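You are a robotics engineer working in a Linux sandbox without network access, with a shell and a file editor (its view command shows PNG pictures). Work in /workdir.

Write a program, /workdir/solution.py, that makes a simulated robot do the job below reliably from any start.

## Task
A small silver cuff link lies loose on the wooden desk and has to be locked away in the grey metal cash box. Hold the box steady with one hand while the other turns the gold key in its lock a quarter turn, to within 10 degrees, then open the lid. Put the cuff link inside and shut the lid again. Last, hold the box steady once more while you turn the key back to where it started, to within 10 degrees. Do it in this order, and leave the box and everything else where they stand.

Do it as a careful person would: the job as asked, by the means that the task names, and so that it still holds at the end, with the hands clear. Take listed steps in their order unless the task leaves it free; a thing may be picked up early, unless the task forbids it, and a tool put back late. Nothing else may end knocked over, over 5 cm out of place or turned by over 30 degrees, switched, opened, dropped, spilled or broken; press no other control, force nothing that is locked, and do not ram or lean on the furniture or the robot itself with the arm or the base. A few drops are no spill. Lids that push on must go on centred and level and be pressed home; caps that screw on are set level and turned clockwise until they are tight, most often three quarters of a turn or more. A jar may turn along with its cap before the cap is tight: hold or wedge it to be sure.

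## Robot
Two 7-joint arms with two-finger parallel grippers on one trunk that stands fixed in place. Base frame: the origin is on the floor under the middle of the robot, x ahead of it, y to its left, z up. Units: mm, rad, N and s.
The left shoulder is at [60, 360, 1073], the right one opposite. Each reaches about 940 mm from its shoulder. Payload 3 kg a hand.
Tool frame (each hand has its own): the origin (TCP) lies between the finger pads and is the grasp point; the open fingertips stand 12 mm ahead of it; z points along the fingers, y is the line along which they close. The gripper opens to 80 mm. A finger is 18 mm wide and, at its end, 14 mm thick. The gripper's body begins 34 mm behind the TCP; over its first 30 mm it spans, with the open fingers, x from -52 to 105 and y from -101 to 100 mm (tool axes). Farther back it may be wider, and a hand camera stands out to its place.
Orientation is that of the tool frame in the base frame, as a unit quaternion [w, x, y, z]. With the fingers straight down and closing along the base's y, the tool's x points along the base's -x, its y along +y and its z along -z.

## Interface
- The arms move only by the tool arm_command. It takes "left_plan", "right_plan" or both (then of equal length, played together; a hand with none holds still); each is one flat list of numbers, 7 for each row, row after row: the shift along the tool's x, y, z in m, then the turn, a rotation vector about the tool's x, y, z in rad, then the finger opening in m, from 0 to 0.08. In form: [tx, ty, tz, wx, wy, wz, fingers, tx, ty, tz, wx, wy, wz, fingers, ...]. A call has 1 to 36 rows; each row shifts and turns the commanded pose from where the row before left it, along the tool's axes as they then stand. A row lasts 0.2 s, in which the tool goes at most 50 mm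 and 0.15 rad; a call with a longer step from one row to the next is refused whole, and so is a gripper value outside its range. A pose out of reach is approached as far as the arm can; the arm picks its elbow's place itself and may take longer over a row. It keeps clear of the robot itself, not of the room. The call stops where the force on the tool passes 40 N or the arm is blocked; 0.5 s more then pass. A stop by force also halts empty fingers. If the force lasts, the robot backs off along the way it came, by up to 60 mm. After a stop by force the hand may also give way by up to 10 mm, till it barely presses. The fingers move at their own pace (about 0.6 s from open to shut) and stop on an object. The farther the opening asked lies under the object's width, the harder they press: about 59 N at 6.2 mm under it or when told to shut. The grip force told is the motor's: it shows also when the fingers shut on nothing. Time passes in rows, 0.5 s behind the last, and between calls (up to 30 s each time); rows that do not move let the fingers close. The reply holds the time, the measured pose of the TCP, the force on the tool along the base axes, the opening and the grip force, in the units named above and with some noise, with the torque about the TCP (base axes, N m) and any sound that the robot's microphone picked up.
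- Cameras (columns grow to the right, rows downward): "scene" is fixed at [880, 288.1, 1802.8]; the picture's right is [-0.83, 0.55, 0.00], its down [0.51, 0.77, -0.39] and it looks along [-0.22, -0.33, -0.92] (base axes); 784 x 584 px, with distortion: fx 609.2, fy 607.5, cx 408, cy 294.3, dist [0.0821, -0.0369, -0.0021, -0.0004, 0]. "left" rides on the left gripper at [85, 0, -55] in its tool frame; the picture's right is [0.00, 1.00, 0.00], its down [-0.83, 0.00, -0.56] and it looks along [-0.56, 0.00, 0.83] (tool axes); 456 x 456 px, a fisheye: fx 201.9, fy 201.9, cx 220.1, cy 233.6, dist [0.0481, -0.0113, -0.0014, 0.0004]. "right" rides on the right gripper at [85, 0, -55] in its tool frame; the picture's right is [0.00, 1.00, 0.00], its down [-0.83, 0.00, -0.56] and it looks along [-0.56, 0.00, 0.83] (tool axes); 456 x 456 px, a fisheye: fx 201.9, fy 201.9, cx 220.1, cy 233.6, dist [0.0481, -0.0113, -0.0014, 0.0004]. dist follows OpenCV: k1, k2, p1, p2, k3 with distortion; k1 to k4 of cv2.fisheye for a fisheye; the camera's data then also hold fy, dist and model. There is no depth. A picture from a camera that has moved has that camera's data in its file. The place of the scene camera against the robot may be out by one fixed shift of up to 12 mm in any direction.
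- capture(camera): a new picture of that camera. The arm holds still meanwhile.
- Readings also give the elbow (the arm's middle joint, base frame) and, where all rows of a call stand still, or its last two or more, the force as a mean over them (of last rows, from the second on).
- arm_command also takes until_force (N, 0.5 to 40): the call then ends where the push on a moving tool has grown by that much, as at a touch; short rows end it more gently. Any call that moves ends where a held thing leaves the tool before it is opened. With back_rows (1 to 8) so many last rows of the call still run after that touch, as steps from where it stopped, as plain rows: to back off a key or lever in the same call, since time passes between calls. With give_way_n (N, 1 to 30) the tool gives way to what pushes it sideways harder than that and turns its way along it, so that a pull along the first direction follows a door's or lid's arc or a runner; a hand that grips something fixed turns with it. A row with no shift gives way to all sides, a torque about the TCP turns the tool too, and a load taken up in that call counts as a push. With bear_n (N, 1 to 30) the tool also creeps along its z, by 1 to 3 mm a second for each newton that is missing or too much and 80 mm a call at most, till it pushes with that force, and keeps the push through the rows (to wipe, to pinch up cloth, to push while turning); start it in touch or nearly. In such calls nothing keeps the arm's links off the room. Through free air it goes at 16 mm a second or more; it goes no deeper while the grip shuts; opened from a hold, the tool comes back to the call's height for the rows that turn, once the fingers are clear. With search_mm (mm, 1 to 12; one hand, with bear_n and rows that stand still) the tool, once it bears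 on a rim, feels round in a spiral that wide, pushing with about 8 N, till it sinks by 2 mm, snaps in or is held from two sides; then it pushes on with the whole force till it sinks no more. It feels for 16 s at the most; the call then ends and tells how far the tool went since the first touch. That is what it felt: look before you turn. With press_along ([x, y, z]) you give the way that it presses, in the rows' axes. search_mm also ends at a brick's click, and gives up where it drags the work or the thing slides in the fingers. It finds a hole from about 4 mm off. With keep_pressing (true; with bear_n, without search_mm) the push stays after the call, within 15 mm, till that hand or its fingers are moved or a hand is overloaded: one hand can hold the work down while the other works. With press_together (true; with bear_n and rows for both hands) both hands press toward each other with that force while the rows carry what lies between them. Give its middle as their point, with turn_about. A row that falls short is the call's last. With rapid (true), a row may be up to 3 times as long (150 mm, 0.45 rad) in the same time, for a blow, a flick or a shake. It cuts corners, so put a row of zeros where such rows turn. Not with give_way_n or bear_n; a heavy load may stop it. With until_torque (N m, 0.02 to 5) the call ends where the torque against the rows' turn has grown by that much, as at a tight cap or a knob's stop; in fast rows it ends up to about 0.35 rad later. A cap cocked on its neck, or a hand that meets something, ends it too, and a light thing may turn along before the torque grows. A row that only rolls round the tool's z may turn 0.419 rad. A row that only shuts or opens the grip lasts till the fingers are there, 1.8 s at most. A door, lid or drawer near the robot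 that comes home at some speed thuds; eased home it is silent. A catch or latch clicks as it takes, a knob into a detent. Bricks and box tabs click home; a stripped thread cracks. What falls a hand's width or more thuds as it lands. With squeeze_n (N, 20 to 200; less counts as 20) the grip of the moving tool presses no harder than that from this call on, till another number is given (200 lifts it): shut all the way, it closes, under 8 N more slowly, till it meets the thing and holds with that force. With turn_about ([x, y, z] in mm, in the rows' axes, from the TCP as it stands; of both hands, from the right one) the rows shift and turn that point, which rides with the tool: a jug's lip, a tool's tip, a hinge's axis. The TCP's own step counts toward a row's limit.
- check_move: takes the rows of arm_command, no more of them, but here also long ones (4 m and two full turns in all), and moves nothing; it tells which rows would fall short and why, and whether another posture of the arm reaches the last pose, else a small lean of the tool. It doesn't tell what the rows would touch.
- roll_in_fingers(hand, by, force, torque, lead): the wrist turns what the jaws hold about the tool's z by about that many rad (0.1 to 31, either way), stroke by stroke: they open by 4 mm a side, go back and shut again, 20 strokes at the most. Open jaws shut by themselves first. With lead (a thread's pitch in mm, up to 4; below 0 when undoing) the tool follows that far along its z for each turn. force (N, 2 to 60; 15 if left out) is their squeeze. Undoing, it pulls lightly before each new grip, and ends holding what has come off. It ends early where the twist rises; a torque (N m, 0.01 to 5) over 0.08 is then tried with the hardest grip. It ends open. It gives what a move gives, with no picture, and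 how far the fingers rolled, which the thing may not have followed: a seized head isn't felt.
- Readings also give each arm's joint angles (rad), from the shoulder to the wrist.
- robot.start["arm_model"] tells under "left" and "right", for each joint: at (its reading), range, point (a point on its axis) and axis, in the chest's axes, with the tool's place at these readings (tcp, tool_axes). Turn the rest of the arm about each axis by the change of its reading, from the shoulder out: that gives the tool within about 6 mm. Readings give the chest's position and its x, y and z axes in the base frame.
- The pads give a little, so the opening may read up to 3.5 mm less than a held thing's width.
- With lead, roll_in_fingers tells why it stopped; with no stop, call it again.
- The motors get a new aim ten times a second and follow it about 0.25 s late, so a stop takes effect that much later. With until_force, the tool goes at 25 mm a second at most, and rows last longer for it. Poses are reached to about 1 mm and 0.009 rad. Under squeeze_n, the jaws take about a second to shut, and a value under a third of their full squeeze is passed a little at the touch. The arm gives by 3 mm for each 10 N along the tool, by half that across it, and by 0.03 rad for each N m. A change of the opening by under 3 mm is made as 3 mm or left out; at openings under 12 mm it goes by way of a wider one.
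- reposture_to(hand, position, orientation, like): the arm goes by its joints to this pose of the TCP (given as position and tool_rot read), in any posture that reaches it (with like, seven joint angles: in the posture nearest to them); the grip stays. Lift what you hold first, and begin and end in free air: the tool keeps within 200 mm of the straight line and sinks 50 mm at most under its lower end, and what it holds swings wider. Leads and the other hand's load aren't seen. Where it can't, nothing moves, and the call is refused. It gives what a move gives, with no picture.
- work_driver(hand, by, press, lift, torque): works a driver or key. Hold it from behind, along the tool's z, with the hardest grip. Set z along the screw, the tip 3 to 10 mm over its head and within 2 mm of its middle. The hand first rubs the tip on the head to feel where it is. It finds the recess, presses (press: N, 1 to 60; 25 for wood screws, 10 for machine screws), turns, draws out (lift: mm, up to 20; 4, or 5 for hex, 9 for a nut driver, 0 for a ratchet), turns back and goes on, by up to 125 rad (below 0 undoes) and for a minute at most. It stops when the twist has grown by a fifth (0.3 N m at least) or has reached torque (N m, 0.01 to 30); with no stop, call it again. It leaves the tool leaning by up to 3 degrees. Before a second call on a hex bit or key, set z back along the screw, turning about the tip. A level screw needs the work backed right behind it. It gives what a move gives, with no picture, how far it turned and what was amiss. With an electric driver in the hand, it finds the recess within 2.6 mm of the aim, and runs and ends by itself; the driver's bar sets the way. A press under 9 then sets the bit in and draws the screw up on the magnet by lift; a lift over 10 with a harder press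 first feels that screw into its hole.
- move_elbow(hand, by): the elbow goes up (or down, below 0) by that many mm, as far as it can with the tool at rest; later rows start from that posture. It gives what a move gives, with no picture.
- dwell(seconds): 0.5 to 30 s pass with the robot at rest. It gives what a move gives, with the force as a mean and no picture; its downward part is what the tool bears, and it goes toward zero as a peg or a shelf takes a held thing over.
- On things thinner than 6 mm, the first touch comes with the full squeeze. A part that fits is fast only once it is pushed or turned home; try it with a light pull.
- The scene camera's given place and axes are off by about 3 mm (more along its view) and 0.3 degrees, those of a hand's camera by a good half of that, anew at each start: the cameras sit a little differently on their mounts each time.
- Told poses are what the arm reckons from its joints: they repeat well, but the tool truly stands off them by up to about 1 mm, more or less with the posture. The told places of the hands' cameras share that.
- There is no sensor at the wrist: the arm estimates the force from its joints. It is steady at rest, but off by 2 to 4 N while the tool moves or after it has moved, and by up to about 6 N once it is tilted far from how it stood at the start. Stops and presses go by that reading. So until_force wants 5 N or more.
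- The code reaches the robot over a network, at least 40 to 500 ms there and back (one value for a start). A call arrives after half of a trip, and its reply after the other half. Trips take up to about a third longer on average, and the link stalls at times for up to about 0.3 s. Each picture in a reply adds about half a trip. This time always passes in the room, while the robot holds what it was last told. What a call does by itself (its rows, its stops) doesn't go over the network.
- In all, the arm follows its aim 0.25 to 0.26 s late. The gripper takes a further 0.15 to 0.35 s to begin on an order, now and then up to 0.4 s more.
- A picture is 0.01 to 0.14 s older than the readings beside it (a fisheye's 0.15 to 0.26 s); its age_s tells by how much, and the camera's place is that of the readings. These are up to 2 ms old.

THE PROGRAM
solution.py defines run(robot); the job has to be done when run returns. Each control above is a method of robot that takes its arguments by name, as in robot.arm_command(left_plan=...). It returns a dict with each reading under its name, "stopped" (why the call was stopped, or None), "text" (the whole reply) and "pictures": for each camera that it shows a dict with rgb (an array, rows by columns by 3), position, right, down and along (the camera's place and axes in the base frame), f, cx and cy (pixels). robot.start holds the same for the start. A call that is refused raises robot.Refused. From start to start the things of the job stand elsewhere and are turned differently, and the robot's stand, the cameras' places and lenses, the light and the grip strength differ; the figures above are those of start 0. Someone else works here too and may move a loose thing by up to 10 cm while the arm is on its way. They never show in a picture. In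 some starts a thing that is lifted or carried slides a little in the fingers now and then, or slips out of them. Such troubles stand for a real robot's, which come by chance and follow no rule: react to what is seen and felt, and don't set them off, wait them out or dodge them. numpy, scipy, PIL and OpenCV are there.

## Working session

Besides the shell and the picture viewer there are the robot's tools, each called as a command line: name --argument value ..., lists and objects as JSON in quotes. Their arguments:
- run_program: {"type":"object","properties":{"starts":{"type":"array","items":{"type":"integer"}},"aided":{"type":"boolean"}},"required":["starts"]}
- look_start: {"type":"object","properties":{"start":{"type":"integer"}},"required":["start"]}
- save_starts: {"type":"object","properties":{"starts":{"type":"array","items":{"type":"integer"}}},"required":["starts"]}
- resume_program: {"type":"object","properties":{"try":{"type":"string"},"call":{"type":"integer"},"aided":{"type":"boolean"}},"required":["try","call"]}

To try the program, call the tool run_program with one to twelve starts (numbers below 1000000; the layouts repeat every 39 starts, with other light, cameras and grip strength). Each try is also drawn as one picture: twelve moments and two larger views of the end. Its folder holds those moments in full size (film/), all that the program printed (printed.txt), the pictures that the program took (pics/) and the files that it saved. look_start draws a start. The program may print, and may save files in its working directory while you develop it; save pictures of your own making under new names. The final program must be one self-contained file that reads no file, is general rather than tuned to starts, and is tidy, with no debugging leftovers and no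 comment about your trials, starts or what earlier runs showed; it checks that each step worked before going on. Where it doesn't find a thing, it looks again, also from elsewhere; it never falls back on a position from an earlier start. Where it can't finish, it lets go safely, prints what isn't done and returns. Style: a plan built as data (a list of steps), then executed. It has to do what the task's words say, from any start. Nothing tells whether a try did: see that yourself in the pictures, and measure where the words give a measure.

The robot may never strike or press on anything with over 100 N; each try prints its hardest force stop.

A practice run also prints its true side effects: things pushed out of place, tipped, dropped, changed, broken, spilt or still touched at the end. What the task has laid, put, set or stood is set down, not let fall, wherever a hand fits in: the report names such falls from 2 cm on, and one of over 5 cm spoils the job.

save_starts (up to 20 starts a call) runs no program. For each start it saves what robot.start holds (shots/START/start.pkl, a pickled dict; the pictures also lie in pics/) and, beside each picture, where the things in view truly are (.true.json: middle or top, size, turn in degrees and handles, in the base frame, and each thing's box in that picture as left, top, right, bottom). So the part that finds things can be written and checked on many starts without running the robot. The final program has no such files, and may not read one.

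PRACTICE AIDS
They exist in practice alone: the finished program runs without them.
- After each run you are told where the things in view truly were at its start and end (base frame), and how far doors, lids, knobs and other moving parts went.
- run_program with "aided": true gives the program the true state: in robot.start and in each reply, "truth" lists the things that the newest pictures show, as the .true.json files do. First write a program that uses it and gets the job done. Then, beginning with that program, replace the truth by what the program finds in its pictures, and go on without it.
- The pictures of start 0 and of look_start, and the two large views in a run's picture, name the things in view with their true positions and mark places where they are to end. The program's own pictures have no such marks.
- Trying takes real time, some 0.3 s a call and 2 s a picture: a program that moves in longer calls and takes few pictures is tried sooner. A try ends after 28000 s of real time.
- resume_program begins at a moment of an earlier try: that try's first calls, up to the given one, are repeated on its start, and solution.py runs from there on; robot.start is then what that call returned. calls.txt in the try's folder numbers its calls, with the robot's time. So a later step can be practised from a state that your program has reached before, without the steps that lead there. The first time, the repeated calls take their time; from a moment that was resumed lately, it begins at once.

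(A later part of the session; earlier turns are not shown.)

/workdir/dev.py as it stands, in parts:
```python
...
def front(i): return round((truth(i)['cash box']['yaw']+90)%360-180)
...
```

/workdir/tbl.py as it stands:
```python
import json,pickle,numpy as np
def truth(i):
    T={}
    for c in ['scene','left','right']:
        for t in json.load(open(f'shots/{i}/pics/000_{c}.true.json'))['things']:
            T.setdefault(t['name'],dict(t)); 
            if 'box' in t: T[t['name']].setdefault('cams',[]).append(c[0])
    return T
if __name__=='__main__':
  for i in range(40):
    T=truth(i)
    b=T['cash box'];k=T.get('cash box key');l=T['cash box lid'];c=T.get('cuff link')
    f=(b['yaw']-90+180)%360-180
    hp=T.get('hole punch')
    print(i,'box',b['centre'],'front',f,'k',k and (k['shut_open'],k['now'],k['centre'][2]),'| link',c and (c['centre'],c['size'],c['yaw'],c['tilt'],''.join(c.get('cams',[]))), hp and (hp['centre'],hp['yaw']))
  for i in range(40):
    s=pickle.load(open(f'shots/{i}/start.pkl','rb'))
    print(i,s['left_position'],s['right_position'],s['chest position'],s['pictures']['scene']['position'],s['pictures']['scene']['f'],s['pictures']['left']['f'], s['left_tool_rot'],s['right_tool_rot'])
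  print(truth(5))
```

```bash
cd /workdir; cat t_link.py v_l2.py t_keyv.py t_key.py t_lid.py; ls runs; cat trueroom.py
```

```text
from dev import *
import cv2
S=load()
for i in range(39):
    st=start(i); c=np.array(truth(i)['cuff link']['centre'],float); P=told(S,st['pictures']['scene'])
    g=S.level_grid((750,100,765),(300,600),2); m=S.link_map(P,g,2)*P.shows(g)
    d=np.linalg.norm(g[...,:2]-c[:2],axis=-1); own=m[d<20].max(); m2=m*(d>40); o=[]
    for k in range(3):
        at=np.unravel_index(m2.argmax(),m.shape); o.append(f'{m2[at]:.2f}@{g[at][:2].astype(int)}'); m2[np.linalg.norm(g-g[at],axis=-1)<30]=0
    at=np.unravel_index((m*(d<20)).argmax(),m.shape)
    print(i,f'{own:.2f}',(g[at]-c)[:2],*o)
from dev import *
import cv2
S=load(); rows=[]
for r in sys.argv[1:]:
  for e in log(r)['links'][:2]:
    pics=[unpk(S,p) for p in e['pics']]; g=S.level_grid(e['guess']+[0,0,5],160,1.); row=[]
    for P in pics: row.append(np.uint8(P.colours(g).clip(0,255))*P.shows(g)[...,None])
    for P in pics: row.append(np.uint8(np.dstack([S.link_map(P,g,1.)*600]*3).clip(0,255)))
    rows.append(np.hstack(row))
cv2.imwrite('v/a.png',np.vstack(rows)[...,::-1])
from dev import *
import cv2
from v_key import crop
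S=load(); ims=[]; E=[]
show=sys.argv[1]=='v'
for r in sys.argv[2:]:
  o=[]
  for e in log(r)['keys']:
    pics=[unpk(S,p) for p in e['pics']]
    if not pics or e['key'] is None or e['box'][:3,0]@e['tbox'][:3,0]<0: continue
    A=np.arange(-4,95,2.); sc,aside=S.fit_key(pics,e['box'],A); a=A[sc.argmax()]; E.append(np.clip(a,0,90)-e['key'])
    o.append(f"{a:.0f}/{e['key']:.0f}({sc.max():.2f})")
    if show and len(pics)==2 and abs(E[-1])>float(3) and len(ims)<18: ims+=[cv2.putText(crop(P,e['box'],e['key']),o[-1],(5,15),0,.5,(255,255,255)) for P in pics]
  print(r,*o)
E=np.abs(E); print(len(E),'mean',E.mean().round(1),'>5:',(E>5).sum(),'>10:',(E>10).sum(),'max',E.max())
if show:
  while len(ims)%6: ims.append(0*ims[0])
  cv2.imwrite('v/a.png',np.vstack([np.hstack(ims[k:k+6]) for k in range(0,len(ims),6)])[...,::-1])
from dev import *
S=load()
for i in map(int,sys.argv[1:]):
    P=planner(S,i); B=true_box(S,i); t=time.time(); out=f'{i:2} x{B[0,3]:.0f} f{front(i):4}'
    for a,g in ((0,90),(90,0)):
        s=np.sign(g-a); h=None; out+=' ||'
        for n in range(9):
            k,h=P.key(B,a,g,h)
            if k is None: out+=' NONE'; break
            d=k.detail; H=S.inverse(B)@h.path[-1]
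            if d.push is None: out+=f' {k.hand[0]}P{d.rolls[0]}>{d.rolls[1]}l{d.rolls[2]}{"io"[d.rolls[3]>0]}'
            else:
                n=d.path[1][:3,:3].T@d.push; mid=d.path[1][:3,:3].T@(S.KEY-d.path[1][:3,3])
                out+=f' {k.hand[0]}{"E" if n[2]>.9 else "O" if n[1]*mid[1]>0 else "I"}{np.degrees(np.arctan2(d.push[1],d.push[2]))%360:.0f}t{-np.degrees(np.arcsin(d.push[0])):.0f}'
            out+=f'={d.end:.0f}(h{H[0,3]:.0f})'; a=d.end
            if s*(a-g)>=-3: break
    print(out,f'{time.time()-t:.0f}s',flush=True)
from dev import *
S=load()
for i in map(int,sys.argv[1:]):
    P=planner(S,i); B=true_box(S,i); t=time.time(); out=f'{i:2} x{B[0,3]:.0f} f{front(i):4}'
    w,p,a=P.lid_and_link(B,['left'])
    if w:
        T=S.inverse(B)@p.path[1]; out+=f' {a:.0f} {w.hand[0]}{"H" if w.detail.pinched else "T"}{w.cost:.1f} place {p.cost:.1f} at {T[0,3]:.0f},{T[1,3]:.0f},{T[2,3]:.0f} t{np.degrees(np.arccos(min(1,-T[2,2]))):.0f}'
    print(out,f'{time.time()-t:.0f}s',flush=True)
003_start4
004_start2
005_start32
006_start32
007_start32
008_start12
009_start32
010_start4
010_start43
010_start82
011_start32
012_start32
013_start32
014_start1
014_start11
015_start1
015_start11
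016_start11
017_start4
018_start82
019_start82
020_start82
021_start1
021_start11
021_start82
022_start11
023_start1
023_start18
023_start25
023_start7
024_start0
024_start4
025_start4
026_start4
def true_room_solids(S,pivot):
    import numpy as np
    if pivot is None: pivot=[724,-280]
    F=S.pose([pivot[0],pivot[1],760],S.turn(S.EZ,-45 if pivot[0]<600 else 0))@S.pose([-724,280,0])
    b=lambda lo,hi,r=0:S.block(F,lo,hi,r)
    return [b((640,-335,-10),(750,-225,72),8),b((1012,-55,-10),(1300,490,290)),b((1020,-350,-10),(1180,-190,30)),
      b((800,-335,280),(940,-200,456),50),b((920,-290,30),(1200,-250,500)) if 0 else b((940,-290,380),(1200,-250,500)),b((882,165,-10),(958,275,14)),b((895,295,-10),(945,515,80)),b((720,600,-10),(950,780,120))]
def true_room(S,pivot):
    sol=true_room_solids(S,pivot)
    return lambda P:S.distance(P,sol)
```

View /workdir/start0/pics/000_scene.png

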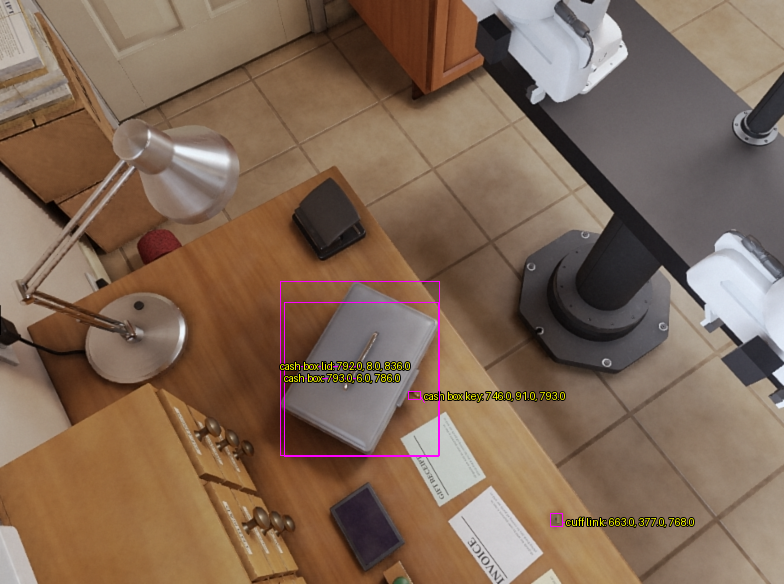

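```bash
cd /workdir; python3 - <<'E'
from dev import *
for i in range(39):
    T=truth(i); b=T['cash box']; c=T['cuff link']
    print(i,np.round(b['centre'][:2]).astype(int).tolist(),front(i),np.round(c['centre'][:2]).astype(int).tolist(),end=' | ')
print(); print(truth(0)['cuff link'], list(truth(0)))
E
cat runs/024_start4/printed.txt | head -30; ls runs/023_start1 runs/024_start4
```

```text
0 [793, 6] 119 [663, 377] | 1 [775, -13] -83 [668, 479] | 2 [848, -31] -178 [635, 232] | 3 [809, -27] -71 [636, 118] | 4 [707, 129] -171 [625, 313] | 5 [741, 14] -25 [659, 454] | 6 [723, 58] -87 [697, 232] | 7 [742, 19] 77 [639, 507] | 8 [823, 17] 104 [638, 373] | 9 [831, 55] -131 [699, 382] | 10 [713, 4] -7 [572, 300] | 11 [764, 24] 92 [696, 385] | 12 [841, 75] -94 [624, 204] | 13 [738, -11] -117 [700, 441] | 14 [866, -5] 68 [684, 196] | 15 [806, 1] -115 [598, 362] | 16 [750, 73] 20 [680, 323] | 17 [820, -22] 96 [581, 210] | 18 [895, -44] 108 [695, 121] | 19 [848, -6] 162 [635, 435] | 20 [761, -65] 80 [648, 227] | 21 [755, -41] -106 [672, 435] | 22 [756, 36] -92 [741, 167] | 23 [792, -48] -98 [742, 360] | 24 [809, -11] 130 [723, 448] | 25 [657, -197] 149 [795, 22] | 26 [840, 38] 135 [638, 160] | 27 [791, 97] 12 [668, 236] | 28 [705, 8] 127 [625, 473] | 29 [751, 4] 111 [624, 221] | 30 [678, 68] 151 [587, 400] | 31 [718, 48] -75 [703, 518] | 32 [664, 6] -151 [638, 443] | 33 [857, -64] 81 [682, 429] | 34 [733, 40] 39 [702, 489] | 35 [748, 3] -108 [661, 191] | 36 [704, -29] -112 [649, 153] | 37 [831, 22] -87 [597, 403] | 38 [796, 59] -94 [648, 479] | 
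{'name': 'cuff link', 'centre': [663.0, 377.0, 768.0], 'size': [19.0, 19.0, 17.0], 'yaw': -128.0, 'tilt': 0, 'foot_top_z': [760.0, 777.0], 'box': [550, 513, 562, 526], 'cams': ['s', 'r']} ['cash box', 'cash box key', 'cash box lid', 'cuff link']
spots [[0, 0], [328, -143]] (-1,-1,180) | [31s]
key 0/0.0 f0.54 s0.53 (-0,-1,-0) | [50s]
hold | rP0>30l20i=30 | w2.2 | key 30/29.7 f0.56 s0.57 (-1,-0,-0) | hold | rO145t4=46 | key 56/59.4 f0.56 s0.55 (-1,0,0) | hold | Trying to turn the key a quarter turn: there is no free way for the left arm
hold | Trying to turn the key a quarter turn: there is no free way for the left arm
hold | lE171t8=71 | key 74/75.3 f0.52 s0.49 (-3,1,-0) | hold | rP-30>-10l35o=94 | w21.0 | key 90/90.0 f0.53 s0.54 (-1,-0,-0) | [428s]
lT105 c1.5 place l0.0 | lid 102.0/105.0 | [464s]
link [-37, -8] [0.14, 0.13] | carry c2.4 top 93 minx 588 | w0.0 | Trying to put the cuff link in the box: the fingers missed the cuff link
link [-38, 54] [0.18, 0.14] | carry c2.3 top 93 minx 587 | w0.0 | Trying to put the cuff link in the box: the fingers missed the cuff link
link [-35, 86] [0.22, 0.14] | carry c2.3 top 93 minx 590 | w0.0 | Trying to put the cuff link in the box: the fingers missed the cuff link
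link [-33, 112] [0.2, 0.16] | carry c2.1 top 93 minx 592 | w0.0 | Trying to put the cuff link in the box: the fingers missed the cuff link
link [1, 0] [0.23, 0.2] | carry c2.9 top 93 minx 626 | w16.6 | [586s]
lid 102.0/105.0 | Trying to shut the lid: the lid is not shut
[626s]
Traceback (most recent call last):
  File "solution.py", line 1430, in run
    if not attempt(job, step):
           ~~~~~~~^^^^^^^^^^^
  File "solution.py", line 1487, in attempt
    try: return _att(job,step) if step.what not in SKIP else False
                ~~~~^^^^^^^^^^
  File "solution.py", line 1419, in attempt
    step.action(job, *step.arguments)
    ~~~~~~~~~~~^^^^^^^^^^^^^^^^^^^^^^
  File "solution.py", line 1322, in shut_lid
    self.park(OTHER[way.hand])
                    ^^^^^^^^
runs/023_start1:
calls.txt
film
film.png
pics
printed.txt
shots.pkl
solution.py

runs/024_start4:
calls.txt
film
film.png
log.pkl
pics
printed.txt
solution.py
```

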